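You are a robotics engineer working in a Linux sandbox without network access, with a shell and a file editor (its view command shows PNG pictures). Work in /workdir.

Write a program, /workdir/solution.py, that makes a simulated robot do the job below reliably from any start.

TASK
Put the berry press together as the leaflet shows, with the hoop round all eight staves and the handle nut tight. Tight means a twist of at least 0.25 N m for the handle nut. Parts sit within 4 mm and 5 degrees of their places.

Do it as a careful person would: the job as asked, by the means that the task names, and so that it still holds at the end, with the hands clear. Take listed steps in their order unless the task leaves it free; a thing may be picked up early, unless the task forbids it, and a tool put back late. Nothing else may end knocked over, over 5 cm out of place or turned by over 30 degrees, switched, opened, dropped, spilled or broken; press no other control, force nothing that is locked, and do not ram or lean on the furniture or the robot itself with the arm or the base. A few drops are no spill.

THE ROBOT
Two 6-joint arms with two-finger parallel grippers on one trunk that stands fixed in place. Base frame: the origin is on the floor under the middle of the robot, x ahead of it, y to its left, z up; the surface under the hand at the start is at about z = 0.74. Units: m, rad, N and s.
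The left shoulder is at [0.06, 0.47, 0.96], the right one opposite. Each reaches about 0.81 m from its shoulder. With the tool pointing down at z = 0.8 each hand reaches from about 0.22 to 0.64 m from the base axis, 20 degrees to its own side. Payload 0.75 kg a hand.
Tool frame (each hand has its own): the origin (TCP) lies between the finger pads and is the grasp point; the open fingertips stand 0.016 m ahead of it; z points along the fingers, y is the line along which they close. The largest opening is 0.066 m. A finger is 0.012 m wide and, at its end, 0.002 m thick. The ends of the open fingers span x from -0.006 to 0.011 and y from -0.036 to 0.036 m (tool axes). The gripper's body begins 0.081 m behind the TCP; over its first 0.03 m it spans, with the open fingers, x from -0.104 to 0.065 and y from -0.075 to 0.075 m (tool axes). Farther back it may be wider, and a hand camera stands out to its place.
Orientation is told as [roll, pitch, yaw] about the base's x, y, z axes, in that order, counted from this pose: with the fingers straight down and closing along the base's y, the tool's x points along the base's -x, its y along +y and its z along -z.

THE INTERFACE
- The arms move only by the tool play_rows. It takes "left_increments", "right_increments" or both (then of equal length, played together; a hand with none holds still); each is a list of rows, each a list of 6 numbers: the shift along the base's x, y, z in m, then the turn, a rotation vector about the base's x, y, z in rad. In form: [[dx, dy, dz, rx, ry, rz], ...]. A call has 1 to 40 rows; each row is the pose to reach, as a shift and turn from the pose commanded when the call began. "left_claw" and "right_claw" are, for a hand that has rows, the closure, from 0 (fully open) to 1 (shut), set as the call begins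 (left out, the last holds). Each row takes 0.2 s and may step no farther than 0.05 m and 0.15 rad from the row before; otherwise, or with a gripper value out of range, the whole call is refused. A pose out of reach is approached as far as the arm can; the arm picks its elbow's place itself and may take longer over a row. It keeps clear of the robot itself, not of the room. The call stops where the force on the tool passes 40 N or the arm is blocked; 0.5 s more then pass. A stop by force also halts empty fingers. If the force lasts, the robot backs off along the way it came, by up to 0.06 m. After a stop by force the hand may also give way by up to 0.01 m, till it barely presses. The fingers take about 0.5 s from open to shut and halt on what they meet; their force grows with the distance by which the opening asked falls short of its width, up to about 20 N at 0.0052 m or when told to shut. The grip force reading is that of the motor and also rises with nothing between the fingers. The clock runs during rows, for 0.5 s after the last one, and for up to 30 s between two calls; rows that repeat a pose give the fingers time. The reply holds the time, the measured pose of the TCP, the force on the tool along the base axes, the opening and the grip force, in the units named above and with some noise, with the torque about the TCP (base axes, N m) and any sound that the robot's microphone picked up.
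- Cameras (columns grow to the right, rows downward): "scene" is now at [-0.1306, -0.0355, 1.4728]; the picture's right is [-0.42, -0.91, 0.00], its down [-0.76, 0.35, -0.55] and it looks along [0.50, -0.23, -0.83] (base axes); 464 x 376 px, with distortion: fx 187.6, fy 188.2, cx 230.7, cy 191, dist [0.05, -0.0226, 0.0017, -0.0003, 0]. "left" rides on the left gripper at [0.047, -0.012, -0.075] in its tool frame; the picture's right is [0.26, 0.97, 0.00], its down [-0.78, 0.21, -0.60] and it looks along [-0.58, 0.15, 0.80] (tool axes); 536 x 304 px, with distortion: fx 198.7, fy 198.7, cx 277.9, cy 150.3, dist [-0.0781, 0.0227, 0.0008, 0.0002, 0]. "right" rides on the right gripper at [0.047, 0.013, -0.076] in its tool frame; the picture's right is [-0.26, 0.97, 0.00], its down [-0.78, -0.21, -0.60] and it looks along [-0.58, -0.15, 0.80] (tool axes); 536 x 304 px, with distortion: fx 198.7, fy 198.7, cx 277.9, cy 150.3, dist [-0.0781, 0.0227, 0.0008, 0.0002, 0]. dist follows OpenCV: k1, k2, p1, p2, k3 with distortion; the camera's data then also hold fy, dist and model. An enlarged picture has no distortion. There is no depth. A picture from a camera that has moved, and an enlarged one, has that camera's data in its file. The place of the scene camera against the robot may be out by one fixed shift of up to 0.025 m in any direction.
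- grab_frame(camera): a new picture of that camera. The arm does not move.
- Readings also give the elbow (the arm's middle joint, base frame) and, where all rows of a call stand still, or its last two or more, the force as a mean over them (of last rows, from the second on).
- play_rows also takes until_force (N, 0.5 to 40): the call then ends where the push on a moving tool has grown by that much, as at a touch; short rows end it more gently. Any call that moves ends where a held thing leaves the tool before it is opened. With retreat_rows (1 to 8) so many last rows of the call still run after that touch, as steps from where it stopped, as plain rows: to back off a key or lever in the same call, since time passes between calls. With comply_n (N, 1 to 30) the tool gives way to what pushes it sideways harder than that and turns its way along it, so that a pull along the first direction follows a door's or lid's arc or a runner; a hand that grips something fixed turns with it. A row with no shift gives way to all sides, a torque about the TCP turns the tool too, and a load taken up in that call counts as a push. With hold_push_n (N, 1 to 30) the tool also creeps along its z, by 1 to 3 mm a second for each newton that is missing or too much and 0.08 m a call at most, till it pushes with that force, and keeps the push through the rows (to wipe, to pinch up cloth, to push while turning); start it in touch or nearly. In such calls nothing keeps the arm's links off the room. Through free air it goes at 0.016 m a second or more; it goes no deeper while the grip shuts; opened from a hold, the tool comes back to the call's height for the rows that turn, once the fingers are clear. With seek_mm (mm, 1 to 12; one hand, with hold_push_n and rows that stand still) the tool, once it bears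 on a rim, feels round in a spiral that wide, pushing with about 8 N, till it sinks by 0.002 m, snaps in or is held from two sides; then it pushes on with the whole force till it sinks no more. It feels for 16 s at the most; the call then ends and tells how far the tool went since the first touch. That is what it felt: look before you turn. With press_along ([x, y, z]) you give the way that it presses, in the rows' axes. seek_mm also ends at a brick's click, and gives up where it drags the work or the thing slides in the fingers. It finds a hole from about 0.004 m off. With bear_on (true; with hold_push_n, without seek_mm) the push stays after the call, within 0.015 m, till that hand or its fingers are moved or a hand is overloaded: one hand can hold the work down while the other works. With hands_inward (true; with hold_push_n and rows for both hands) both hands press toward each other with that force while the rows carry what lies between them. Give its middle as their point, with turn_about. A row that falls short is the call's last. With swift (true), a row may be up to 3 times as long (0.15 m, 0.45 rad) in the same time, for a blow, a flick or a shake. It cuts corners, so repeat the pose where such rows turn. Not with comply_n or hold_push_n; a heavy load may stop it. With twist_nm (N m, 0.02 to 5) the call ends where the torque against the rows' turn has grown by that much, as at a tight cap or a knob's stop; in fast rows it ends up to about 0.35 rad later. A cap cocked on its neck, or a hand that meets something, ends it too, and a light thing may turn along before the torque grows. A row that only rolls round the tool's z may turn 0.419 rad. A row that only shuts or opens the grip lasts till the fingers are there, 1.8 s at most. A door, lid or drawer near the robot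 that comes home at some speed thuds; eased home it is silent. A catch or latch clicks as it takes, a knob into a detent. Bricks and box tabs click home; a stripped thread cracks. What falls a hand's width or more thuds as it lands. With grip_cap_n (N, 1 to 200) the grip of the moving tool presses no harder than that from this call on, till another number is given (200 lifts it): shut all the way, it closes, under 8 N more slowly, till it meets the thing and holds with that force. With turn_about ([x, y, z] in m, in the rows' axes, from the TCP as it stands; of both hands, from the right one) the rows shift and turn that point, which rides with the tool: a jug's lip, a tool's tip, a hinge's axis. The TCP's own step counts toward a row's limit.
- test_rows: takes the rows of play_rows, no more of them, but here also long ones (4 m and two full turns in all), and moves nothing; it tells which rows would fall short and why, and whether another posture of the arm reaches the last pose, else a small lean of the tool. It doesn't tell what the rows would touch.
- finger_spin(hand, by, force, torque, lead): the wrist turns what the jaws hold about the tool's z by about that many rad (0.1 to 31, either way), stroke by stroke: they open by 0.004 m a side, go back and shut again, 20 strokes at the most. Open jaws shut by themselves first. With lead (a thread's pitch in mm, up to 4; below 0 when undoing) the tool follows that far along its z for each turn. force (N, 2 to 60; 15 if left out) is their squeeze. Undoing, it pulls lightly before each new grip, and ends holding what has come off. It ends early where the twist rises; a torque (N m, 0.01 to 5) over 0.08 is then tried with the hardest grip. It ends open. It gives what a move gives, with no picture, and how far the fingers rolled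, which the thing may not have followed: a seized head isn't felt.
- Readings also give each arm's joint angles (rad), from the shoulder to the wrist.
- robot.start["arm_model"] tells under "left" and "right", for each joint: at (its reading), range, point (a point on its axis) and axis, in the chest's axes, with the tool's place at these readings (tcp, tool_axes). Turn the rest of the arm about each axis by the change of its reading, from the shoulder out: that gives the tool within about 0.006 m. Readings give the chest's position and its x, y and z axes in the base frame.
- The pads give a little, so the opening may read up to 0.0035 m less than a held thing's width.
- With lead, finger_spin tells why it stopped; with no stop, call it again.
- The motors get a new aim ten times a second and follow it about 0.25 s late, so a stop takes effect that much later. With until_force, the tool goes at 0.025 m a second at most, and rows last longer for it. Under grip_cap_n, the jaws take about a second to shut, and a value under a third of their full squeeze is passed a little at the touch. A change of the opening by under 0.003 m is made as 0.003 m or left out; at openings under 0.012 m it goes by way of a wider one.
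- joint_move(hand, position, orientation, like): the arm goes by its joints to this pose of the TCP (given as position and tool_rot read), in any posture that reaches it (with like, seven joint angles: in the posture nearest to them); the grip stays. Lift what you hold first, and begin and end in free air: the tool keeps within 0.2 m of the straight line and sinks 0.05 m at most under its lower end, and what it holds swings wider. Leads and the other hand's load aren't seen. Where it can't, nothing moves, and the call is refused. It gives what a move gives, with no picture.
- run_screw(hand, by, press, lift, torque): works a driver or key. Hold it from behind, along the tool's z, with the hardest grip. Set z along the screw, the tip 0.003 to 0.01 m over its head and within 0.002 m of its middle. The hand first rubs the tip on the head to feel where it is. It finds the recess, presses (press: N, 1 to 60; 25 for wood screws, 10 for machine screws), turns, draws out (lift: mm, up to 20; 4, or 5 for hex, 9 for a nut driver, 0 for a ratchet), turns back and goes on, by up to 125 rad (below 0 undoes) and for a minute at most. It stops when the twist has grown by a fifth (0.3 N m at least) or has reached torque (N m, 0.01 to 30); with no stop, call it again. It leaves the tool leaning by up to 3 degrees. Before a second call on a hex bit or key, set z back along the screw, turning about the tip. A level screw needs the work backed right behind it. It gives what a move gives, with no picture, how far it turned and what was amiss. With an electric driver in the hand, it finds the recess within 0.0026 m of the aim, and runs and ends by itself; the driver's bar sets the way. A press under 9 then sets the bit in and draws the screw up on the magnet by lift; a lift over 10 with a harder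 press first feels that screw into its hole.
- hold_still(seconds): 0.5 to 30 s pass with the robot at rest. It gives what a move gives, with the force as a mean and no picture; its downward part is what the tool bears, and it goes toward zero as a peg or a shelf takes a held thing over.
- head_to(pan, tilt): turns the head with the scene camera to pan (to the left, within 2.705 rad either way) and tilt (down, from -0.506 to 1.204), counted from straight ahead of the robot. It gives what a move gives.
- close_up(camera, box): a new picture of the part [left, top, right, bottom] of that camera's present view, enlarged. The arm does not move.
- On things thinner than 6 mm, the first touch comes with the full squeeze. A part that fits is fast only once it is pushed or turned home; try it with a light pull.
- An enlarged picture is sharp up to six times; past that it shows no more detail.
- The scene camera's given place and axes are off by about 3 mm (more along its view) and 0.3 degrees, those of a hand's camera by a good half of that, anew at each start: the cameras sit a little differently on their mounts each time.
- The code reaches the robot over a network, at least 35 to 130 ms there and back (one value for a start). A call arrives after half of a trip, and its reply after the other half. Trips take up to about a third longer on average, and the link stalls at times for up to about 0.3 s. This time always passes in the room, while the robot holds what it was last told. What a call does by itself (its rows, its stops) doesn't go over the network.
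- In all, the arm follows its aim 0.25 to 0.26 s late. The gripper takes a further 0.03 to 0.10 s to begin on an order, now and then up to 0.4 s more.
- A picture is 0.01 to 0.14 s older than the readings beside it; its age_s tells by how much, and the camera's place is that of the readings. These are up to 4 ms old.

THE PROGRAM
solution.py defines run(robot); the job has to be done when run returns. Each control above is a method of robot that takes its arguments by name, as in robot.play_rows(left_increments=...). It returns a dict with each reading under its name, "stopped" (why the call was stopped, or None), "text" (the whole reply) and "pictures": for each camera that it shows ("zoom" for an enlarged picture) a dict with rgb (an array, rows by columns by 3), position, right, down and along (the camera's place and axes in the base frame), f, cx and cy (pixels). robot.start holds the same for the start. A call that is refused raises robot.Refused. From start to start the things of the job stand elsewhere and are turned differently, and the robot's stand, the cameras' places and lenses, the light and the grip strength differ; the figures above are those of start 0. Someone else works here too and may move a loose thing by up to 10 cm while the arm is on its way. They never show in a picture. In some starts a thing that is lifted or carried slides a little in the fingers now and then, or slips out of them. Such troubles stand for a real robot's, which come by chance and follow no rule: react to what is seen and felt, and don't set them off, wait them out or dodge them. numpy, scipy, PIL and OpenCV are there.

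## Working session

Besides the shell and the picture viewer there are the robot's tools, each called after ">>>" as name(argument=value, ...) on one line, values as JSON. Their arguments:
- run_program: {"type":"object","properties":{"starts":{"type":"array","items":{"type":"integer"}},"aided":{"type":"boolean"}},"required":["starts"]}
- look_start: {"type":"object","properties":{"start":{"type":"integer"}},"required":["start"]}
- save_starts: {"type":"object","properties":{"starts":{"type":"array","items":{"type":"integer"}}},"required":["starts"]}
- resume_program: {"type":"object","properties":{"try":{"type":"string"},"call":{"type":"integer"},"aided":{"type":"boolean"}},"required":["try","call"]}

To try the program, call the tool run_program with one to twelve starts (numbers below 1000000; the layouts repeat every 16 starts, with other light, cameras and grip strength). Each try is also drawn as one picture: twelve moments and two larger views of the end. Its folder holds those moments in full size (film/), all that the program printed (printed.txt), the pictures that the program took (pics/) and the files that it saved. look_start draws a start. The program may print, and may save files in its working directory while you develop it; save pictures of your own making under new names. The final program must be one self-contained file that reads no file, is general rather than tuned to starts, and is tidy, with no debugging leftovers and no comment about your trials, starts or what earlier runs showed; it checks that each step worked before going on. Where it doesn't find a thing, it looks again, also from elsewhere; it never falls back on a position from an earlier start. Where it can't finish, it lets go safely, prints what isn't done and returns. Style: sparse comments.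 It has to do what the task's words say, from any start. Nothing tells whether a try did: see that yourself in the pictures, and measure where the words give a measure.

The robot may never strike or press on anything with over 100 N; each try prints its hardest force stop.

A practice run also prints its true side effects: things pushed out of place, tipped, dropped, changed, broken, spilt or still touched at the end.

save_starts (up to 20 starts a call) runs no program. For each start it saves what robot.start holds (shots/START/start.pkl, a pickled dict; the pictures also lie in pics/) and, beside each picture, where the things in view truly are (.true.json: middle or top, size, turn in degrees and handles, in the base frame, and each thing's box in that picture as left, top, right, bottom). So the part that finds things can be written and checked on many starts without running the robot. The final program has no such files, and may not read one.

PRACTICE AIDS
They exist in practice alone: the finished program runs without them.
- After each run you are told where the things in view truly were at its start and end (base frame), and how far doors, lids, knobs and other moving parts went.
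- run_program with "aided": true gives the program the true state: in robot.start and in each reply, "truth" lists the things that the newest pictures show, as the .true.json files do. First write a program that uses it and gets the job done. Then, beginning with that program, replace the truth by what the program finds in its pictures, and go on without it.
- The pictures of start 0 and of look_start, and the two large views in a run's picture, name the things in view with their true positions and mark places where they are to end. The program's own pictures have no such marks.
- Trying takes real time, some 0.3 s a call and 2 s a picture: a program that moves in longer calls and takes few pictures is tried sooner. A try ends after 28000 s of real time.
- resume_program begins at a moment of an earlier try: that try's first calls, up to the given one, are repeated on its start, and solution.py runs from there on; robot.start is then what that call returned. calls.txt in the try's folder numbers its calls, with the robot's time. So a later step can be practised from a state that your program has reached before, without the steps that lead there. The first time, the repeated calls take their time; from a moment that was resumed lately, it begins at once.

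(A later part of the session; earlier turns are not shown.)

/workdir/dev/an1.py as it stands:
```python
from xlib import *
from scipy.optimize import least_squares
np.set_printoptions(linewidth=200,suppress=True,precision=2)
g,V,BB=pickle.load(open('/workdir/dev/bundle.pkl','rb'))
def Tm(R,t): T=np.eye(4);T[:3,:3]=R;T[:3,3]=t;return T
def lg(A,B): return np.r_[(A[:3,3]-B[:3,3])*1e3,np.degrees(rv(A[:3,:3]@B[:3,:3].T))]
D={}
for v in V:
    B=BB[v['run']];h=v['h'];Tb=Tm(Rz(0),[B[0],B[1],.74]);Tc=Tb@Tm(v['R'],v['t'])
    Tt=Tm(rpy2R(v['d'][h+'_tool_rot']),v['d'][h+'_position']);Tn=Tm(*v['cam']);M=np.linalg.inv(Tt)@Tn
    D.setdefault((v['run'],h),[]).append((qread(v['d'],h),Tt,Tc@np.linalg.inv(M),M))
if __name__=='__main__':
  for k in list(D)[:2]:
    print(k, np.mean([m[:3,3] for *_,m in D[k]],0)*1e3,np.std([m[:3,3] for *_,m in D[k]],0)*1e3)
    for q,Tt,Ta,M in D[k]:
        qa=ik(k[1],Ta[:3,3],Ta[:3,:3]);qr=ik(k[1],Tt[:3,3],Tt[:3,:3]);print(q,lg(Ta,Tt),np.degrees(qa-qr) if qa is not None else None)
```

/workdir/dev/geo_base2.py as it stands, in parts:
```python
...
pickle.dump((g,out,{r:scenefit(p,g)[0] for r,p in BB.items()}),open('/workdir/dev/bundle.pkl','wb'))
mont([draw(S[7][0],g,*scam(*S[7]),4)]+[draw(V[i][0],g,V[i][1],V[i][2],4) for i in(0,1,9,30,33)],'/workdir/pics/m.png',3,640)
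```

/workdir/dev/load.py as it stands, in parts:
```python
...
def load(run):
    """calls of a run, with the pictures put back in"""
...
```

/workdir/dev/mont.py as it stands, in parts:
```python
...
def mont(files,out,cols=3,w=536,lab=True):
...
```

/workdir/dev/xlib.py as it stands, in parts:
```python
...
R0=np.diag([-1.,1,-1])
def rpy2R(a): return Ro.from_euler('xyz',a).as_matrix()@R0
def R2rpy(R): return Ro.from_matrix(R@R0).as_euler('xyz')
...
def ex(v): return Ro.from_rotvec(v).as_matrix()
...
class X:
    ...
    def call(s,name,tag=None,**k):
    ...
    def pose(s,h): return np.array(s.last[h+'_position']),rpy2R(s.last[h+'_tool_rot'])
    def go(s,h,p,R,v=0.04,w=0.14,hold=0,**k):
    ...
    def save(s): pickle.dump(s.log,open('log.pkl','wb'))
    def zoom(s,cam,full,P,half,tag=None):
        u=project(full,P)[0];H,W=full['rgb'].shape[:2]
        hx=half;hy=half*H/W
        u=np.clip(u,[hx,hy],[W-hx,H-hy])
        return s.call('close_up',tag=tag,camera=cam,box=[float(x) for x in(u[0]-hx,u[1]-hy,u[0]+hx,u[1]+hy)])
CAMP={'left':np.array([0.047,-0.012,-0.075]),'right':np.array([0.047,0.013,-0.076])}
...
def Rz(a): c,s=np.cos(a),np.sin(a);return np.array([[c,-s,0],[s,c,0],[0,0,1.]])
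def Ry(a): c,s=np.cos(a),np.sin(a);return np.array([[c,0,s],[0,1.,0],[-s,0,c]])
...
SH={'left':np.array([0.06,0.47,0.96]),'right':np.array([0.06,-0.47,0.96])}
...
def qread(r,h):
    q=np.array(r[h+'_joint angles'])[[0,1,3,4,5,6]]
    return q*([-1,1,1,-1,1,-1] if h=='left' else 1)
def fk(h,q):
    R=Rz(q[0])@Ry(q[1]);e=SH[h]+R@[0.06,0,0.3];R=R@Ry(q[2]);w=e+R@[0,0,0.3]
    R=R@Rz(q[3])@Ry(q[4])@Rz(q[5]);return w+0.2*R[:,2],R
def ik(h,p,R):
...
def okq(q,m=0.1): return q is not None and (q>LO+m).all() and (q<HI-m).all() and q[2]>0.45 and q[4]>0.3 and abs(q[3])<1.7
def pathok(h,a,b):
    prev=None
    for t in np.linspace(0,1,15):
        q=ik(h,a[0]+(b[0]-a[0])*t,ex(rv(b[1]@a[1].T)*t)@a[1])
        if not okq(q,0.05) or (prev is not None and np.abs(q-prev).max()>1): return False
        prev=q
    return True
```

```bash
cd /workdir/dev; python3 - <<'E'
import pickle
g,V,BB=pickle.load(open('bundle.pkl','rb'));i=0
for run in BB:
    L=pickle.load(open(run+'/log.pkl','rb'));last=None
    print([(d['name'],'clock' in d) for d in L[4:9]])
    for d in L:
        if 'right_position' in d: last=d
        if d['tag'] in('left','right'): V[i]['d']=last;i+=1
pickle.dump((g,V,BB),open('bundle.pkl','wb'))
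E
python3 an1.py
```

```text
[('close_up', False), ('play_rows', True), ('grab_frame', False), ('close_up', False), ('play_rows', True)]
[('close_up', False), ('play_rows', True), ('grab_frame', False), ('close_up', False), ('play_rows', True)]
('/workdir/runs/007_start8', 'right') [ 46.84  12.64 -75.59] [0.3  0.53 0.89]
[ 0.28  0.03  1.75  0.34  1.31 -1.08] [10.28 19.91  5.4   2.64 -3.32 -0.32] [ 1.75  0.35 -0.86  1.82 -3.82  0.43]
[0.82 0.61 0.52 0.02 2.06 0.62] [ 4.69 25.97  9.19  5.01 -2.22  1.64] None
[0.88 0.36 1.04 0.01 1.61 1.54] [ 2.16 25.69  5.26  3.81 -1.36  1.23] [ 1.14  2.22 -4.07  1.34 -1.97  0.12]
[ 1.2   0.13  1.68 -0.65  1.14  2.81] [-6.01 26.52  0.6   2.5   0.45  2.52] [ 1.3   2.13 -3.11  1.22 -1.85 -0.53]
[ 0.18  0.01  1.67  0.37  1.49 -1.11] [10.3  18.99  4.22  2.66 -3.46 -0.3 ] [ 1.64  0.12 -0.42  2.1  -4.    0.23]
[ 0.95  0.56  0.9  -0.06  1.77  0.95] [ 1.57 26.06  2.43  4.07 -0.73  1.45] [ 0.89  2.84 -5.57  1.76 -1.02 -0.28]
[ 0.57  0.25  1.34  0.04  1.57 -1.13] [ 7.41 24.78  3.79  3.59 -1.97  1.05] [ 1.3   1.54 -2.86  1.91 -2.3   0.11]
[ 0.62  0.5   0.92  0.    1.79 -1.18] [ 6.85 24.6   2.86  3.68 -1.63  1.52] [ 1.04  2.52 -4.84  2.02 -1.18 -0.16]
[ 0.83  0.19  1.36 -0.03  1.57 -0.02] [ 3.97 26.17  4.04  3.86 -1.16  1.35] [ 1.13  1.96 -3.43  1.71 -2.19 -0.14]
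[-0.03  0.28  1.59  0.76  1.61 -0.6 ] [11.33 14.95  2.01  1.49 -3.83 -2.12] [ 1.34 -0.62  0.74  2.51 -4.79 -0.75]
[ 0.33  0.45  1.07  0.31  1.68 -2.47] [ 8.76 22.69  4.96  3.03 -2.84  0.17] [ 1.43  1.01 -2.24  1.86 -2.78  0.51]
[ 1.01 -0.01  1.56 -0.23  1.45 -0.27] [ 1.17 27.26  4.23  3.42 -0.42  2.09] [ 1.15  2.27 -3.39  1.52 -2.17 -0.45]
[ 0.78  0.07  1.67 -0.17  1.02 -1.94] [ 3.4  25.86  8.21  3.04 -1.48  1.39] [ 1.56  1.75 -3.05  0.9  -1.88  0.35]
[0.65 0.26 1.25 0.15 1.61 0.38] [ 5.06 23.88  5.03  3.88 -2.08  0.81] [ 1.23  1.21 -2.38  1.73 -2.92  0.08]
[ 0.96  0.35  1.12 -0.08  1.62  1.4 ] [ 0.76 26.46  3.87  3.85 -0.87  1.41] [ 1.1   2.3  -4.2   1.47 -1.77 -0.03]
[ 0.75  0.27  1.11 -0.    1.8  -0.39] [ 5.6  25.14  3.55  3.8  -1.39  1.55] [ 1.07  2.27 -4.03  1.85 -1.86 -0.12]
[ 0.88  0.19  1.53 -0.21  1.34 -0.85] [ 3.04 26.82  4.12  3.52 -0.67  1.74] [ 1.1   1.99 -3.56  1.73 -1.72 -0.54]
[0.49 0.03 1.64 0.41 1.41 0.19] [ 8.34 21.93  5.85  3.31 -2.91 -0.39] [ 1.64  0.75 -1.37  1.61 -3.99  0.28]
[ 0.65  0.26  1.26  0.07  1.54 -0.85] [ 6.76 24.57  5.    3.62 -1.82  1.21] [ 1.15  1.81 -3.25  1.75 -2.22 -0.14]
[ 1.26  0.21  1.43 -0.51  1.28  2.61] [-5.13 26.52  2.7   2.78  0.17  2.52] [ 1.01  2.41 -3.77  1.16 -1.84 -0.8 ]
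[ 0.94  0.27  1.28 -0.09  1.52  0.9 ] [ 1.55 26.06  3.94  3.89 -0.95  1.46] [ 1.06  1.93 -3.41  1.51 -2.26 -0.18]
[ 0.87  0.68  0.53 -0.08  2.04  0.86] [ 4.37 26.87  9.4   5.11 -2.1   1.84] None
[ 0.86  0.67  0.59 -0.09  2.    0.86] [ 2.84 25.    1.98  3.97 -1.04  1.73] [  0.92   5.28 -10.52   1.81   1.52  -0.28]
[ 0.88  0.64  0.6  -0.08  2.    0.87] [ 2.53 24.54  1.61  3.97 -1.03  1.78] [ 0.9   4.53 -8.92  1.81  0.65 -0.27]
[ 0.88  0.66  0.59 -0.08  2.01  0.87] [ 2.05 23.53 -0.62  3.63 -0.65  1.74] [ 0.84  4.58 -8.62  1.87  0.81 -0.3 ]
[ 0.86  0.64  0.61 -0.08  2.    0.86] [ 2.7  24.34  1.82  3.94 -1.02  1.84] [ 0.88  4.49 -8.89  1.84  0.7  -0.35]
[ 0.87  0.65  0.6  -0.08  2.    0.86] [ 0.45 22.08 -5.88  2.76  0.02  1.68] [ 0.9   4.09 -6.53  1.87  0.33 -0.18]
[ 0.87  0.63  0.63 -0.08  1.99  0.87] [ 2.86 24.9   1.84  3.93 -1.04  1.61] [ 0.92  4.49 -8.85  1.8   0.67 -0.13]
[ 0.87  0.64  0.59 -0.09  2.    0.85] [ 2.36 24.63  1.81  3.92 -1.06  1.82] [ 0.95  4.63 -9.16  1.75  0.82 -0.3 ]
[ 0.87  0.66  0.58 -0.09  2.01  0.87] [ 3.04 24.65  1.86  3.96 -1.06  1.76] [  0.88   5.42 -10.77   1.78   1.61  -0.35]
('/workdir/runs/007_start8', 'left') [ 47.06 -12.75 -75.37] [0.43 0.43 0.37]
[-1.21  0.7   0.72  0.21  1.43 -1.03] [ 7.56 17.88  4.62 -2.59  1.22  1.68] [ 2.04 -6.03  9.89 -1.93 -5.72 -1.05]
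[-0.74  0.68  0.75 -0.4   1.55  0.42] [10.76 17.78  5.33 -2.03  0.63  2.62] [ 2.74 -3.23  5.31 -1.99 -2.74  1.08]
[-0.95  0.18  1.54 -0.44  0.82 -1.53] [10.46 19.82  6.74 -2.22  1.7   2.52] [ 3.17 -2.76  3.33 -4.02 -0.68  2.13]
[-0.45  0.64  1.   -0.81  1.6   0.41] [10.68 17.43  5.41 -0.75  0.71  3.34] [ 2.57 -1.37  1.86 -1.04 -0.61 -0.35]
[-0.76  0.81  0.52 -0.28  1.55  1.31] [ 9.57 16.99  5.81 -2.55  0.52  2.41] [ 2.53 -4.97  8.77 -2.3  -5.    1.18]
[-1.25  0.54  0.89  0.25  1.12 -2.23] [ 7.58 18.92  4.96 -2.77  2.    1.19] [ 2.2  -5.23  8.05 -2.69 -4.79 -0.47]
[-1.1   0.58  0.83  0.02  1.16 -1.93] [ 8.18 19.07  5.99 -2.68  1.66  1.57] [ 2.41 -4.94  7.77 -3.05 -4.41  0.54]
[-1.14  0.68  0.82  0.24  1.33  0.16] [ 7.97 16.27  5.35 -2.86  0.89  1.87] [ 2.03 -4.87  7.7  -1.73 -4.91 -1.1 ]
[-0.89  0.79  0.53 -0.01  1.58  1.21] [ 8.51 16.42  4.62 -2.88  0.35  2.12] [ 2.39 -5.96 10.44 -2.14 -6.45  0.  ]
[-1.07  0.6   0.7  -0.13  1.45 -1.12] [ 8.86 18.22  6.09 -2.21  1.35  1.94] [ 2.45 -5.18  8.25 -2.43 -4.28  0.63]
[-1.04  0.29  1.4  -0.12  1.01 -0.37] [ 9.39 17.09  6.55 -2.33  1.22  2.63] [ 2.65 -2.99  3.65 -2.61 -1.94  0.67]
[-1.55  0.44  1.36  0.96  1.36  0.68] [ 5.99 16.25 -0.61 -3.02  1.78  0.67] [ 1.27 -4.13  5.88 -0.86 -3.57 -3.35]
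[-1.29  0.16  1.68  0.39  0.77 -1.08] [ 7.91 17.89  5.2  -2.86  2.14  1.92] [ 2.59 -3.6   4.08 -3.07 -2.89  0.6 ]
[-0.9   0.17  1.64  0.05  0.62  2.06] [ 8.19 18.24  6.16 -3.49  1.06  1.97] [ 3.12 -2.59  3.2  -5.42 -2.59  3.29]
[-1.    0.3   1.39 -0.18  1.05 -0.45] [ 9.9  17.34  5.85 -2.25  1.11  2.69] [ 2.75 -2.91  3.73 -2.6  -1.96  0.86]
[-1.05  0.51  0.89  0.19  1.28  2.  ] [ 6.93 16.91  5.17 -3.24  1.08  1.49] [ 2.37 -4.46  6.72 -2.61 -4.5  -0.29]
[-0.78  0.56  0.93 -0.2   1.17  2.35] [ 8.11 17.63  7.13 -2.94  0.73  2.34] [ 2.56 -3.21  4.85 -2.98 -3.04  0.8 ]
[-0.81  0.54  1.   -0.38  1.35  0.08] [11.33 18.05  5.78 -2.08  0.8   2.61] [ 2.85 -2.73  4.1  -2.31 -2.02  1.11]
[-1.49  0.4   1.35  0.66  1.22 -0.63] [ 6.27 17.76  2.66 -2.97  1.86  1.33] [ 1.61 -4.54  6.14 -1.18 -3.9  -2.27]
[-0.83  0.33  1.32 -0.33  1.09 -0.65] [10.97 19.39  5.18 -2.28  1.07  2.6 ] [ 3.18 -2.44  3.36 -3.02 -1.44  1.53]
[-0.76  0.59  0.74 -0.33  1.67  0.09] [10.43 17.39  4.29 -2.07  0.54  2.48] [ 2.83 -3.19  5.17 -1.85 -2.81  0.95]
[-0.95  0.53  0.84 -0.    1.54  0.77] [ 9.37 16.51  4.6  -2.8   0.5   1.94] [ 2.67 -3.92  5.97 -2.22 -3.97  0.42]
[-0.94  0.53  0.83 -0.    1.54  0.78] [ 9.39 16.44  4.84 -2.67  0.49  1.9 ] [ 2.63 -3.81  5.73 -2.14 -3.75  0.42]
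[-0.96  0.5   0.85  0.    1.54  0.77] [ 9.15 16.55  4.13 -2.82  0.54  1.89] [ 2.68 -3.97  6.08 -2.26 -4.05  0.43]
[-0.95  0.5   0.85 -0.    1.53  0.78] [ 9.29 16.82  3.96 -2.81  0.45  1.89] [ 2.7  -3.97  6.12 -2.21 -4.11  0.47]
[-0.95  0.53  0.84  0.    1.53  0.77] [ 9.31 16.35  4.51 -2.75  0.48  1.98] [ 2.61 -3.91  5.95 -2.13 -3.96  0.32]
[-0.95  0.53  0.83  0.    1.54  0.77] [ 9.06 16.94  4.37 -2.8   0.55  1.96] [ 2.67 -4.11  6.32 -2.23 -4.12  0.37]
[-0.95  0.51  0.84  0.    1.53  0.77] [ 9.21 16.7   4.15 -2.81  0.51  1.97] [ 2.67 -4.01  6.18 -2.21 -4.1   0.35]
[-0.96  0.52  0.83  0.01  1.54  0.76] [ 9.13 16.86  4.44 -2.8   0.5   1.97] [ 2.65 -4.1   6.28 -2.18 -4.13  0.3 ]
[-0.95  0.52  0.83 -0.    1.54  0.78] [ 9.52 16.82  4.24 -2.76  0.64  1.86] [ 2.76 -3.85  5.9  -2.35 -3.85  0.52]
```

```bash
cd /workdir/dev; cat > an2.py <<'E'
from an1 import *
def chain(h,q):
    A=[];P=[];R=np.eye(3);p=SH[h].copy()
    A.append(R[:,2]);P.append(p);R=Rz(q[0]);A.append(R[:,1]);P.append(p);R=R@Ry(q[1]);p=p+R@[.06,0,.3]
    A.append(R[:,1]);P.append(p);R=R@Ry(q[2]);p=p+R@[0,0,.3];A.append(R[:,2]);P.append(p);R=R@Rz(q[3]);A.append(R[:,1]);P.append(p);R=R@Ry(q[4]);A.append(R[:,2]);P.append(p);R=R@Rz(q[5])
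    return np.array(A),np.array(P),R,p+.2*R[:,2]
def torq(h,q):
    A,P,R,t=chain(h,q)
    ms=[(.79,P[1]+(P[2]-P[1])*.7,2),(.32,P[2]+(P[3]-P[2])*.35,3),(.41,P[2]+(P[3]-P[2])*.83,4),(.12,P[3]+.047*R[:,2],5),(.65,P[3]+R@[-.012,0,.075],6)]
    return np.array([sum(np.cross(c-P[j],[0,0,-9.81*m])@A[j] for m,c,n in ms if n>j) for j in range(6)])
Mm={k:Tm(Ro.from_matrix([m[:3,:3] for *_,m in D[k]]).mean().as_matrix(),np.median([m[:3,3] for *_,m in D[k]],0)) for k in D}
DD={}
for k in D:
    DD[k]=[]
    for i,(q,Tt,Ta,M) in enumerate(D[k]):
        Tr=Tt@M@np.linalg.inv(Mm[k]);Ta=Ta@M@np.linalg.inv(Mm[k])
        if q[2]>0.56: q=ik(k[1],Tr[:3,3],Tr[:3,:3])
        DD[k].append((q,Tr,Ta,torq(k[1],q)))
groups=dict(off=6,world=3,wrot=3,tool=3,trot=3,comp=6,gain=6,sin=12)
def model(h,q,Tr,tau,P):
    dq=np.radians(P['off']+P['comp']*tau+P['gain']*q+P['sin'][:6]*np.sin(q)+P['sin'][6:]*np.cos(q))
    p0,R0_=fk(h,q);p,R=fk(h,q+dq);T=Tm(R,p)@np.linalg.inv(Tm(R0_,p0))@Tr
    c=np.array([.45,-.1,.75]);Q=ex(np.radians(P['wrot']))
    return Tm(Q,c-Q@c+P['world']*1e-3)@T@Tm(ex(np.radians(P['trot'])),P['tool']*1e-3)
def run(use,show=False):
  print('==',use)
  for k in DD:
    def unp(x):
        P={a:np.zeros(n) for a,n in groups.items()};i=0
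        for a in use: P[a]=x[i:i+groups[a]];i+=groups[a]
        return P
    f=lambda x:np.array([lg(Ta,model(k[1],q,Tr,tau,unp(x))) for q,Tr,Ta,tau in DD[k]])
    n=sum(groups[a] for a in use)
    x=least_squares(lambda x:np.r_[(f(x)*[1,1,1,5,5,5]).ravel(),x*np.concatenate([np.full(groups[a],dict(world=.02,tool=.2,wrot=1,trot=.3).get(a,.1)) for a in use])],np.zeros(n),loss='soft_l1').x
    r=f(x);print(k[0][-6:],k[1],'rms',np.sqrt((r**2).mean(0)),'med',np.median(np.abs(r),0));print('    ',{a:np.round(unp(x)[a],2).tolist() for a in use})
    if show: print(np.c_[[d[0] for d in DD[k]],r])
if __name__=='__main__':
  run(['off','world']);run(['off','world','comp']);run(['off','world','comp','tool','trot','wrot'])
E
python3 an2.py
```

```text
== ['off', 'world']
start8 right rms [1.02 0.85 2.41 0.41 0.36 0.16] med [0.62 0.43 0.36 0.13 0.15 0.14]
     {'off': [-0.26, 0.16, -0.54, 1.77, -3.3, -1.42], 'world': [-2.92, 13.18, 1.56]}
start8 left rms [0.91 0.77 0.72 0.17 0.08 0.14] med [0.39 0.38 0.38 0.15 0.05 0.1 ]
     {'off': [0.12, -0.31, -0.01, -1.43, -1.55, -2.25], 'world': [9.31, 22.83, -0.09]}
start4 right rms [0.77 1.1  0.45 0.11 0.19 0.1 ] med [0.32 0.75 0.31 0.08 0.06 0.04]
     {'off': [-0.56, 0.32, -0.43, 1.01, 0.46, -0.81], 'world': [-2.94, -15.62, 3.04]}
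start4 left rms [0.67 0.64 0.36 0.1  0.11 0.15] med [0.53 0.62 0.17 0.06 0.07 0.08]
     {'off': [-0.44, 0.07, -0.37, 2.26, -1.56, -0.46], 'world': [-9.01, -19.24, 0.6]}
== ['off', 'world', 'comp']
start8 right rms [1.02 0.84 2.39 0.38 0.34 0.15] med [0.61 0.27 0.39 0.09 0.11 0.12]
     {'off': [-0.28, 0.86, -0.96, 1.79, -3.36, -1.44], 'world': [-3.86, 12.52, 2.57], 'comp': [-0.0, -0.07, 0.07, -0.61, -0.74, -3.28]}
start8 left rms [0.98 0.64 0.73 0.15 0.08 0.13] med [0.34 0.42 0.38 0.13 0.06 0.1 ]
     {'off': [0.17, -0.36, -1.3, -1.44, -1.7, -2.21], 'world': [8.88, 22.82, -0.02], 'comp': [0.0, 0.02, 0.31, -0.02, 1.03, 0.71]}
start4 right rms [0.74 1.1  0.45 0.11 0.16 0.1 ] med [0.33 0.79 0.29 0.06 0.08 0.05]
     {'off': [-0.54, 0.68, -0.5, 0.99, 0.35, -0.8], 'world': [-3.42, -16.24, 3.43], 'comp': [0.0, -0.03, -0.03, -0.41, 0.84, -0.28]}
start4 left rms [0.69 0.59 0.36 0.11 0.13 0.13] med [0.57 0.55 0.18 0.07 0.06 0.07]
     {'off': [-0.43, 0.13, -0.5, 2.25, -1.5, -0.4], 'world': [-9.09, -19.28, 0.68], 'comp': [0.0, -0.01, 0.04, 0.16, -0.41, 2.54]}
== ['off', 'world', 'comp', 'tool', 'trot', 'wrot']
start8 right rms [0.66 0.79 2.32 0.37 0.31 0.13] med [0.25 0.28 0.26 0.07 0.04 0.11]
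     {'off': [-0.39, 0.09, -1.58, 1.63, -3.34, -1.39], 'world': [-3.87, 16.1, 1.21], 'comp': [0.0, 0.01, 0.34, -0.41, -0.72, -2.43], 'tool': [0.38, -1.39, -1.79], 'trot': [-0.16, -0.07, -0.23], 'wrot': [0.15, 0.02, -0.06]}
start8 left rms [0.44 0.38 0.38 0.08 0.06 0.11] med [0.27 0.24 0.21 0.06 0.03 0.08]
     {'off': [0.52, 0.1, 0.24, -1.33, -1.66, -1.65], 'world': [3.12, 19.85, 5.94], 'comp': [0.0, -0.01, -0.06, 0.43, 0.41, -0.42], 'tool': [-1.15, 1.03, 2.35], 'trot': [-0.24, 0.0, -0.16], 'wrot': [-0.45, 0.2, -0.06]}
start4 right rms [0.41 0.26 0.33 0.06 0.06 0.1 ] med [0.2  0.14 0.18 0.03 0.02 0.06]
     {'off': [-0.4, 0.49, 0.1, 0.99, 0.37, -0.67], 'world': [0.69, -14.86, 4.31], 'comp': [0.0, -0.01, -0.09, 0.06, 0.29, -0.28], 'tool': [1.27, 1.02, -1.28], 'trot': [-0.2, -0.07, 0.08], 'wrot': [0.12, -0.32, 0.04]}
start4 left rms [0.39 0.34 0.46 0.06 0.09 0.1 ] med [0.26 0.24 0.28 0.05 0.07 0.08]
     {'off': [-0.67, -0.31, -0.77, 2.45, -1.46, -0.56], 'world': [-8.12, -18.53, -3.58], 'comp': [-0.0, 0.01, 0.11, -0.04, -0.24, 1.77], 'tool': [0.68, -0.77, -1.04], 'trot': [-0.05, -0.13, -0.0], 'wrot': [0.09, 0.34, 0.07]}
```

```bash
cd /workdir/dev; cat > an3.py <<'E'
from an2 import *
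import an2
use=['off','world','tool','trot','wrot']
for k in [list(DD)[i] for i in (0,2,3)]:
    def unp(x):
        P={a:np.zeros(n) for a,n in groups.items()};i=0
        for a in use: P[a]=x[i:i+groups[a]];i+=groups[a]
        return P
    f=lambda x:np.array([lg(Ta,model(k[1],q,Tr,tau,unp(x))) for q,Tr,Ta,tau in DD[k]])
    x=least_squares(lambda x:np.r_[(f(x)*[1,1,1,5,5,5]).ravel(),x*np.concatenate([np.full(groups[a],dict(world=.02,tool=.2,wrot=1,trot=.3).get(a,.1)) for a in use])],np.zeros(18),loss='cauchy').x
    print(k)
    for (q,Tr,Ta,tau),r in zip(DD[k],f(x)):
        A,P,R,t=chain(k[1],q);J=np.vstack([np.cross(A,t-P).T*1e3*np.pi/180,A.T*5])
        dq=np.linalg.solve(J.T@J+np.eye(6)*.5,J.T@(r*[1,1,1,5,5,5]))
        if np.abs(dq[3:]).max()>0.17 or k==list(DD)[0]: print(q[3:],tau[3:],dq,r)
E
python3 an3.py
```

```text
('/workdir/runs/007_start8', 'right')
[ 0.34  1.31 -1.08] [-0.23  0.05  0.01] [ 0.03 -0.07  0.1   0.05 -0.15 -0.06] [-0.13  0.29 -0.06  0.07 -0.11  0.03]
[0.02 2.06 0.62] [ 0.03  0.03 -0.  ] [-0.01 -0.15 -1.07  0.11 -0.18  0.18] [ 1.22  1.73  6.35  1.04 -0.85 -0.15]
[0.01 1.61 1.54] [0.07 0.07 0.01] [-0.06  0.13 -0.21  0.02  0.11  0.06] [ 0.66  0.09  0.13 -0.01  0.04 -0.12]
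[-0.65  1.14  2.82] [ 0.32 -0.    0.05] [ 0.08 -0.21  0.44 -0.15 -0.22  0.11] [-0.79 -0.91 -0.67 -0.01 -0.09  0.16]
[ 0.37  1.49 -1.11] [-0.25  0.01  0.01] [-0.06 -0.08  0.22  0.13 -0.17 -0.16] [-0.31 -0.03 -0.5   0.14 -0.06  0.02]
[-0.06  1.78  0.95] [ 0.1  -0.01 -0.01] [ 0.03  0.01 -0.05  0.01  0.04  0.11] [-0.24  0.24  0.14  0.   -0.   -0.07]
[ 0.04  1.57 -1.13] [-0.09  0.02  0.  ] [-0.02  0.03 -0.09  0.05  0.03 -0.09] [0.24 0.16 0.21 0.06 0.01 0.07]
[ 0.    1.8  -1.18] [-0.07 -0.01  0.  ] [-0.05  0.05 -0.11  0.07  0.09 -0.18] [ 0.18 -0.1   0.19  0.05  0.08  0.14]
[-0.03  1.57 -0.02] [ 0.01  0.08 -0.  ] [ 0.03  0.09 -0.17 -0.05  0.1  -0.06] [ 0.24  0.35  0.23 -0.06 -0.02  0.09]
[ 0.77  1.61 -0.6 ] [-0.38 -0.13  0.06] [ 0.05 -0.1   0.01 -0.08 -0.11  0.02] [ 0.06  0.13  0.37 -0.11 -0.16 -0.02]
[ 0.31  1.68 -2.47] [-0.2  -0.08 -0.02] [-0.03  0.07 -0.13  0.09  0.15  0.02] [ 0.04  0.05  0.22  0.05  0.12 -0.  ]
[-0.24  1.45 -0.27] [ 0.1   0.14 -0.02] [ 0.02  0.05  0.01 -0.04 -0.   -0.16] [ 0.08  0.09 -0.35 -0.11 -0.    0.18]
[-0.17  1.02 -1.94] [ 0.01  0.17 -0.02] [-0.11 -0.05  0.02  0.12  0.01 -0.32] [ 0.24 -0.55  0.22 -0.01  0.02  0.18]
[0.15 1.6  0.38] [-0.05  0.09  0.01] [ 0.03 -0.05 -0.01 -0.01  0.01 -0.08] [-0.2   0.06  0.39  0.02 -0.05  0.11]
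[-0.09  1.63  1.4 ] [0.12 0.03 0.  ] [ 0.01  0.08 -0.16  0.    0.11  0.17] [ 0.06  0.29  0.17 -0.02  0.02 -0.17]
[-0.    1.8  -0.39] [-0.03  0.06  0.  ] [-0.04  0.13 -0.22 -0.04  0.13 -0.13] [ 0.63 -0.02  0.24 -0.05  0.01  0.09]
[-0.22  1.34 -0.85] [ 0.05  0.09 -0.02] [-0.03 -0.08  0.06  0.01  0.   -0.21] [-0.08 -0.39  0.24 -0.03  0.02  0.18]
[0.41 1.41 0.19] [-0.19  0.09  0.03] [ 0.06  0.09 -0.13 -0.11 -0.01 -0.06] [ 0.5   0.3  -0.01 -0.07 -0.12  0.12]
[ 0.07  1.54 -0.85] [-0.1   0.09 -0.  ] [-0.05  0.08 -0.09  0.04  0.06 -0.26] [ 0.37 -0.07 -0.09  0.    0.04  0.22]
[-0.51  1.28  2.61] [0.29 0.05 0.04] [-0.   -0.25  0.37 -0.05 -0.22 -0.  ] [-0.22 -0.97 -0.07  0.06 -0.07  0.11]
[-0.09  1.52  0.9 ] [0.11 0.09 0.  ] [ 0.01  0.01  0.03 -0.03 -0.06  0.02] [ 0.11  0.08 -0.18  0.01 -0.04 -0.  ]
[-0.08  2.04  0.86] [ 0.09 -0.   -0.01] [ 0.03 -0.24 -1.14  0.08 -0.21  0.23] [ 1.31  2.29  7.43  1.23 -0.97 -0.16]
[-0.09  2.01  0.86] [ 0.1  -0.01 -0.01] [ 0.01  0.05 -0.1   0.09  0.06  0.22] [-0.22  0.34  0.1   0.04  0.05 -0.19]
[-0.08  2.01  0.87] [ 0.09 -0.01 -0.01] [-0.01 -0.12  0.27  0.09 -0.13  0.18] [-0.37 -0.21 -0.41  0.05  0.04 -0.15]
[-0.08  2.01  0.87] [ 0.1  -0.02 -0.01] [-0.05 -0.04  0.58  0.1  -0.    0.14] [-0.84 -1.1  -2.44 -0.33  0.38 -0.16]
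[-0.08  2.    0.86] [ 0.1  -0.   -0.01] [-0.03 -0.08  0.17  0.11 -0.04  0.1 ] [-0.34 -0.27 -0.17  0.03  0.09 -0.09]
[-0.09  2.    0.86] [ 0.1  -0.01 -0.01] [0.   0.1  1.46 0.09 0.13 0.22] [-2.53 -2.48 -7.8  -1.18  1.08 -0.2 ]
[-0.08  1.99  0.87] [ 0.1  -0.01 -0.01] [-0.01  0.06 -0.07  0.07  0.06  0.29] [-0.11  0.17 -0.12  0.    0.05 -0.29]
[-0.09  2.01  0.85] [ 0.1  -0.   -0.01] [ 0.04 -0.1   0.21  0.04 -0.07  0.18] [-0.62 -0.04 -0.18  0.01  0.02 -0.13]
[-0.09  2.01  0.87] [ 0.1  -0.01 -0.01] [-0.03  0.01 -0.    0.07 -0.01  0.17] [ 0.03  0.03 -0.07  0.05  0.03 -0.17]
('/workdir/runs/007_start4', 'right')
[ 0.32  1.4  -0.94] [-0.22  0.09  0.01] [-0.01 -0.19  0.45  0.1  -0.36  0.15] [-0.68 -0.1  -0.74  0.12  0.   -0.28]
[ 0.36  1.56 -0.94] [-0.25  0.06  0.01] [-0.02 -0.06  0.27  0.06 -0.22 -0.09] [-0.21 -0.05 -0.87  0.08 -0.02 -0.01]
[-0.03  1.91 -0.05] [ 0.01  0.08 -0.  ] [-0.06  0.17 -0.26  0.01  0.09 -0.31] [ 0.81  0.12 -0.14 -0.02  0.04  0.26]
[ 0.81  1.64 -0.37] [-0.4  -0.03  0.06] [ 0.04  0.22 -0.43 -0.05  0.23  0.16] [ 0.65  0.31  0.2  -0.07  0.07  0.11]
[-0.22  1.61 -0.36] [ 0.09  0.15 -0.02] [ 0.08  0.18 -0.31 -0.08  0.24  0.14] [-0.2   0.6   0.21 -0.1   0.01 -0.12]
[ 0.66  1.09 -2.91] [-0.32  0.03 -0.05] [ 0.17 -0.36  0.44 -0.16 -0.34  0.23] [-1.49  0.53  0.31 -0.13 -0.11 -0.19]
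[-0.47  1.44  2.4 ] [0.28 0.11 0.04] [ 0.12 -0.14  0.39 -0.21 -0.21  0.26] [-0.7  -0.15 -0.59  0.02 -0.18 -0.04]
[ 0.25  1.2  -1.1 ] [-0.19  0.16 -0.01] [-0.09 -0.03  0.1   0.12 -0.07 -0.2 ] [ 0.12 -0.39 -0.23  0.09  0.01  0.08]
[0.75 0.75 0.27] [-0.18  0.19  0.05] [-0.01  0.09 -0.3  -0.34  0.34  0.26] [ 0.27  0.08  0.6  -0.21  0.09  0.14]
[0.29 1.07 0.67] [-0.08  0.22  0.03] [ 0.08 -0.05  0.05 -0.18 -0.08  0.16] [-0.2   0.09  0.12 -0.07 -0.12 -0.06]
[0.2  1.43 0.04] [-0.1   0.15  0.02] [ 0.03 -0.14  0.21 -0.03 -0.18  0.07] [-0.33 -0.09  0.03  0.06 -0.09 -0.08]
('/workdir/runs/007_start4', 'left')
[-0.41  1.39  0.53] [ 0.24  0.12 -0.02] [ 0.12  0.15 -0.3  -0.06  0.32  0.17] [ 0.73  0.52  0.4   0.01  0.1  -0.17]
[-0.06  1.64  0.9 ] [0.09 0.12 0.01] [ 0.07 -0.17  0.29 -0.09 -0.12  0.26] [-0.07  0.72  0.   -0.07  0.02 -0.2 ]
[-0.46  0.78 -1.5 ] [ 0.09  0.27 -0.04] [ 0.06 -0.13  0.44 -0.33 -0.31  0.67] [-0.51  0.72 -1.32 -0.11 -0.19 -0.27]
[-0.01  1.8   0.77] [0.05 0.08 0.  ] [ 0.08  0.03 -0.05 -0.05  0.02  0.31] [ 0.47  0.34  0.05 -0.03  0.02 -0.25]
[ 0.3   0.98 -2.32] [-0.19  0.24 -0.04] [ 0.13 -0.02  0.17 -0.19 -0.24  0.09] [ 0.56  0.23 -0.84 -0.12  0.1  -0.03]
[-0.03  1.31  1.24] [0.09 0.16 0.02] [ 0.02  0.09 -0.26 -0.02  0.21  0.24] [ 0.36 -0.13  0.6   0.06  0.01 -0.22]
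[-0.34  1.43  0.68] [ 0.22  0.14 -0.01] [ 0.03  0.21 -0.51 -0.03  0.46 -0.06] [ 0.39 -0.13  0.83  0.09  0.18 -0.08]
[ 0.54  1.46 -2.5 ] [-0.31  0.07 -0.04] [ 0.    0.04  0.01  0.07 -0.08 -0.18] [ 0.28 -0.22 -0.27 -0.11 -0.07  0.13]
[ 0.09  1.61 -1.85] [-0.11  0.17 -0.03] [-0.01 -0.24  0.54  0.07 -0.36 -0.08] [-0.12  0.49 -0.65 -0.1  -0.12  0.05]
[ 0.45  0.74 -1.2 ] [-0.2   0.25 -0.02] [ 0.07 -0.03 -0.03 -0.2  -0.02  0.15] [ 0.1   0.    0.29 -0.07  0.1  -0.01]
[0.01 0.56 2.11] [0.06 0.32 0.04] [ 0.11 -0.04 -0.09 -0.43  0.14  0.52] [ 0.1   0.19  0.63 -0.06  0.09 -0.2 ]
[-0.18  0.96 -0.43] [ 0.04  0.27 -0.02] [-0.17 -0.06  0.04  0.22 -0.11 -0.3 ] [-0.58 -0.5   0.22  0.01 -0.13  0.09]
[-0.19  0.96 -0.44] [ 0.04  0.27 -0.03] [-0.12  0.04  0.03  0.19 -0.11 -0.25] [-0.22 -0.43 -0.51  0.07 -0.07  0.1 ]
[-0.19  0.96 -0.43] [ 0.04  0.27 -0.03] [-0.09  0.05 -0.08  0.13  0.03 -0.19] [-0.13 -0.44  0.05  0.06 -0.02  0.06]
[-0.19  0.97 -0.44] [ 0.04  0.26 -0.02] [ 0.02 -0.04  0.15 -0.03 -0.18  0.08] [ 0.05  0.14 -0.42 -0.06 -0.07 -0.02]
[-0.19  0.96 -0.43] [ 0.04  0.26 -0.02] [-0.09  0.01 -0.01  0.15  0.01 -0.28] [-0.28 -0.22 -0.05  0.06  0.    0.14]
[-0.18  0.96 -0.45] [ 0.04  0.27 -0.02] [-0.1  -0.    0.06  0.08 -0.11 -0.21] [-0.42 -0.4  -0.29 -0.01 -0.02  0.1 ]
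[-0.19  0.97 -0.43] [ 0.04  0.26 -0.02] [-0.12  0.01 -0.04  0.12  0.01 -0.28] [-0.45 -0.53  0.13  0.03  0.    0.11]
```

```bash
cd /workdir/dev; python3 - <<'E'
from an1 import *
for run in BB:
  L=pickle.load(open(run+'/log.pkl','rb'))
  for i,d in enumerate(L):
    if d['tag'] in('left','right'):
        h=d['tag'];a=L[i-2];g1=L[i-1]['pictures'][h];z=d['pictures']['zoom'];M=np.array([.047,.0127*(1 if h=='right' else -1),-.0754])
        c=np.array(a[h+'_position'])+rpy2R(a[h+'_tool_rot'])@M
        e1,e2=(g1['position']-c)*1e3,(z['position']-g1['position'])*1e3
        if max(np.abs(e1).max(),np.abs(e2).max())>1: print(run[-6:],h,qread(a,h),e1,e2,z['age_s'],a[h+'_contact_force'],(np.array(a[h+'_position'])-a['cmd'][h][0])*1e3)
E
```

```text
start8 right [0.82 0.61 0.52 0.02 2.06 0.62] [0.3  0.05 1.37] [-0.1  0.2  1.4] 0.037 [-8.4, -11.4, -6.6] [-1.14 -1.68  1.24]
start8 right [ 0.78  0.07  1.67 -0.17  1.02 -1.94] [0.54 1.07 0.1 ] [ 0.   0.  -0.1] 0.043 [-0.8, 1.1, 3.3] [-2.76 -2.94  4.75]
start8 right [ 0.87  0.68  0.53 -0.08  2.04  0.86] [0.09 0.4  1.03] [0.2 0.1 1.5] 0.042 [-8.9, -9.8, -6.1] [-1.78  1.33  0.35]
start8 right [ 0.87  0.65  0.6  -0.08  2.    0.86] [ 0.18  0.11 -0.68] [-0.2 -0.3 -1.2] 0.044 [5.2, 3.8, 1.6] [-0.68 -2.27 -4.65]
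start4 right [ 0.47  0.38  1.27  0.32  1.39 -0.94] [ 0.91 -1.02 -0.21] [0.  0.4 0. ] 0.047 [-12.1, -6.8, -4.5] [-0.91 -7.38  0.12]
start4 right [ 0.9   0.73  0.5  -0.03  1.91 -0.05] [-0.03 -1.06  0.61] [-0.1 -0.1  0.3] 0.031 [-6.6, -9.5, -7.2] [ 1.77 -2.67 -5.26]
start4 right [ 1.18  0.53  1.   -0.33  1.47  0.87] [-0.16 -1.04  0.09] [ 0.  -0.1  0.1] 0.035 [5.1, 16.7, 3.6] [-3.07  2.16 -8.46]
start4 right [0.74 0.41 1.17 0.2  1.42 0.04] [-0.1  -1.3  -0.01] [0.1 0.1 0. ] 0.043 [-11.5, -11.1, -5.2] [-2.84 -4.27  0.69]
start4 right [ 0.95  0.3   1.13 -0.29  1.45 -1.13] [ 0.37 -1.21  0.42] [ 0.1 -0.1  0.2] 0.035 [9.7, 13.1, 5.1] [ 1.74 -0.57 -4.87]
```

```bash
cd /workdir
cat > dev/e4.py <<'E'
def run(robot):
    x=X(robot)
    for h,s in(('left',1),('right',-1)):
        x.go(h,[0.30,0.47*s,1.15],R0)
    x.call('head_to',pan=0.0,tilt=0.8)
    def jm(h,p,R):
        try:
            x.call('joint_move',hand=h,position=[float(a) for a in p],orientation=[float(a) for a in R2rpy(R)]);x.cmd[h]=(np.array(p),R)
        except robot.Refused as e: print('refused',e)
    def still(h,**k): x.go(h,*x.cmd[h],hold=2,**k)
    for h,s in(('left',1),('right',-1)):
        x.go(h,[0.6,0.4*s,1.2],Ry(-1.1)@R0)
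        for c in(0,0.25,0.5,0.75,0.88,1):
            still(h,claw=c);f=x.call('grab_frame',camera=h,tag='finger')['pictures'][h]
            x.call('close_up',camera=h,box=[140,40,400,190],tag='fingerzoom')
        x.go(h,[0.30,0.47*s,1.15],R0,claw=0)
    h='left'
    for rpy,c in(([-1.4,0,0],0),([-1.4,0,0],1),([-1.4,0.8,0],1),([-1.4,-0.8,0],1),([-1.4,-0.8,0],0),([-1.4,-2.3,0],0),([-1.4,2.3,0],0)):
        R=rpy2R(rpy);p=np.array([0.25,-0.05,1.15])
        if pathok(h,x.cmd[h],(p,R)): x.go(h,p,R)
        else: jm(h,p,R)
        still(h,claw=c)
        f=x.call('grab_frame',camera='scene')['pictures']['scene'];pm,Rm=x.pose(h)
        x.zoom('scene',f,pm-0.08*Rm[:,2],62,tag='grip')
    jm('left',[0.3,0.47,1.15],R0)
    T={t['name']:np.array(t['centre']) for t in robot.start['truth']}
    for name,half,h in(('iron hoop',150,'right'),('oak pressing disc',80,'right'),('thrust head',55,'right'),('brass ring',45,'right'),('handle nut',75,'right')):
        B=T[name];az=np.arctan2(*(B-SH[h])[1::-1]);n=0
        for tilt,da,dist in((0.0,0,.2),(0.5,0,.24),(0.8,0.4,.28),(0.8,-0.4,.28),(0.3,0.6,.22)):
            R=Rz(az+da)@Ry(-tilt)@R0;p=B-R@(CAMP[h]+dist*np.array([-.3,-.08,.95]))
            if not okq(ik(h,p,R)) or n>=2 or p[2]<0.8: continue
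            n+=1
            up=lambda p:np.r_[p[:2],1.0]
            x.go(h,up(x.cmd[h][0]),x.cmd[h][1]);x.go(h,up(p),R);x.go(h,p,R);still(h)
            f=x.call('grab_frame',camera=h)['pictures'][h];x.zoom(h,f,B,half,tag=name)
    x.save()
E
cat dev/xlib.py dev/e4.py > solution.py
```

```text
(no output)
```

>>> run_program(starts=[8], aided=true)

```text
start 8: the program ran to its end; ended at 119 s after 132 calls; force stops 0; side effects: none; picture: runs/008_start8/film.png
truly, at the start (base frame, m): screw sleeve middle [0.43, -0.005, 0.775], turned 3.0 degrees; oak pressing disc middle [0.341, -0.371, 0.754], turned -172.0 degrees; spacer block middle [0.286, 0.217, 0.749], turned 175.0 degrees; spacer block middle [0.622, 0.051, 0.749], turned -55.0 degrees; thrust head middle [0.509, -0.62, 0.748], turned -142.0 degrees; brass ring middle [0.303, -0.541, 0.744], turned -55.0 degrees; basket stave middle [0.285, 0.11, 0.79], turned 160.0 degrees; basket stave middle [0.631, -0.047, 0.79], turned 167.0 degrees; basket stave middle [0.46, 0.35, 0.79], turned -19.0 degrees; basket stave middle [0.371, 0.073, 0.79], turned -168.0 degrees; basket stave middle [0.369, 0.141, 0.79], turned -96.0 degrees; basket stave middle [0.698, 0.049, 0.79], turned 92.0 degrees; basket stave middle [0.37, 0.249, 0.79], turned -136.0 degrees; basket stave middle [0.414, 0.338, 0.79], turned 89.0 degrees; iron hoop middle [0.521, -0.384, 0.748], turned -122.0 degrees; handle nut middle [0.283, -0.045, 0.752], turned 97.0 degrees
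truly, at the end (base frame, m): screw sleeve middle [0.43, -0.005, 0.775], turned 3.0 degrees; oak pressing disc middle [0.341, -0.371, 0.754], turned -172.0 degrees; spacer block middle [0.286, 0.217, 0.749], turned 175.0 degrees; spacer block middle [0.622, 0.051, 0.749], turned -55.0 degrees; thrust head middle [0.509, -0.62, 0.748], turned -142.0 degrees; brass ring middle [0.303, -0.541, 0.744], turned -55.0 degrees; basket stave middle [0.285, 0.11, 0.79], turned 160.0 degrees; basket stave middle [0.631, -0.047, 0.79], turned 167.0 degrees; basket stave middle [0.46, 0.35, 0.79], turned -19.0 degrees; basket stave middle [0.371, 0.073, 0.79], turned -168.0 degrees; basket stave middle [0.369, 0.141, 0.79], turned -96.0 degrees; basket stave middle [0.698, 0.049, 0.79], turned 92.0 degrees; basket stave middle [0.37, 0.249, 0.79], turned -136.0 degrees; basket stave middle [0.414, 0.338, 0.79], turned 89.0 degrees; iron hoop middle [0.521, -0.384, 0.748], turned -122.0 degrees; handle nut middle [0.283, -0.045, 0.752], turned 97.0 degrees
```

```bash
cd /workdir/dev; python3 - <<'E'
from xlib import *;from load import load;from mont import mont
L=load('/workdir/runs/008_start8')
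print([(d['name'],d['stopped']) for d in L if d['stopped']],[ (i,d['text'][d['text'].find('out of reach'):][:120]) for i,d in enumerate(L) if 'out of reach' in d['text']])
F=lambda t:[list(d['pictures'].values())[0]['file'] for d in L if d['tag'] in t]
print([(d['left_finger_gap'],d['left_gripper_force']) for d in L if 'left_claw' in d['args']])
mont(F(['grip'])+F(['finger'])[5:6]+F(['finger'])[6:12:2]+F(['fingerzoom'])[8:9],'/workdir/pics/m.png',4,480)
mont(F(['iron hoop','oak pressing disc','thrust head','brass ring','handle nut']),'/workdir/pics/a.png',3,620)
E
```

```text
[] [(116, "out of reach, approached as far as the arm can: row 4 (row 4: the arm would meet the robot's body; short by 0.024 m and ")]
[(0.0661, 0.1), (0.05, 0.1), (0.0329, 0.1), (0.0171, 0.0), (0.008, 0.2), (0.0, 20.5), (0.0658, 0.0), (0.0658, 0.1), (0.0, 20.5), (0.0, 20.3), (0.0, 20.1), (0.0661, 0.1), (0.0661, 0.0), (0.0661, 0.0)]
```

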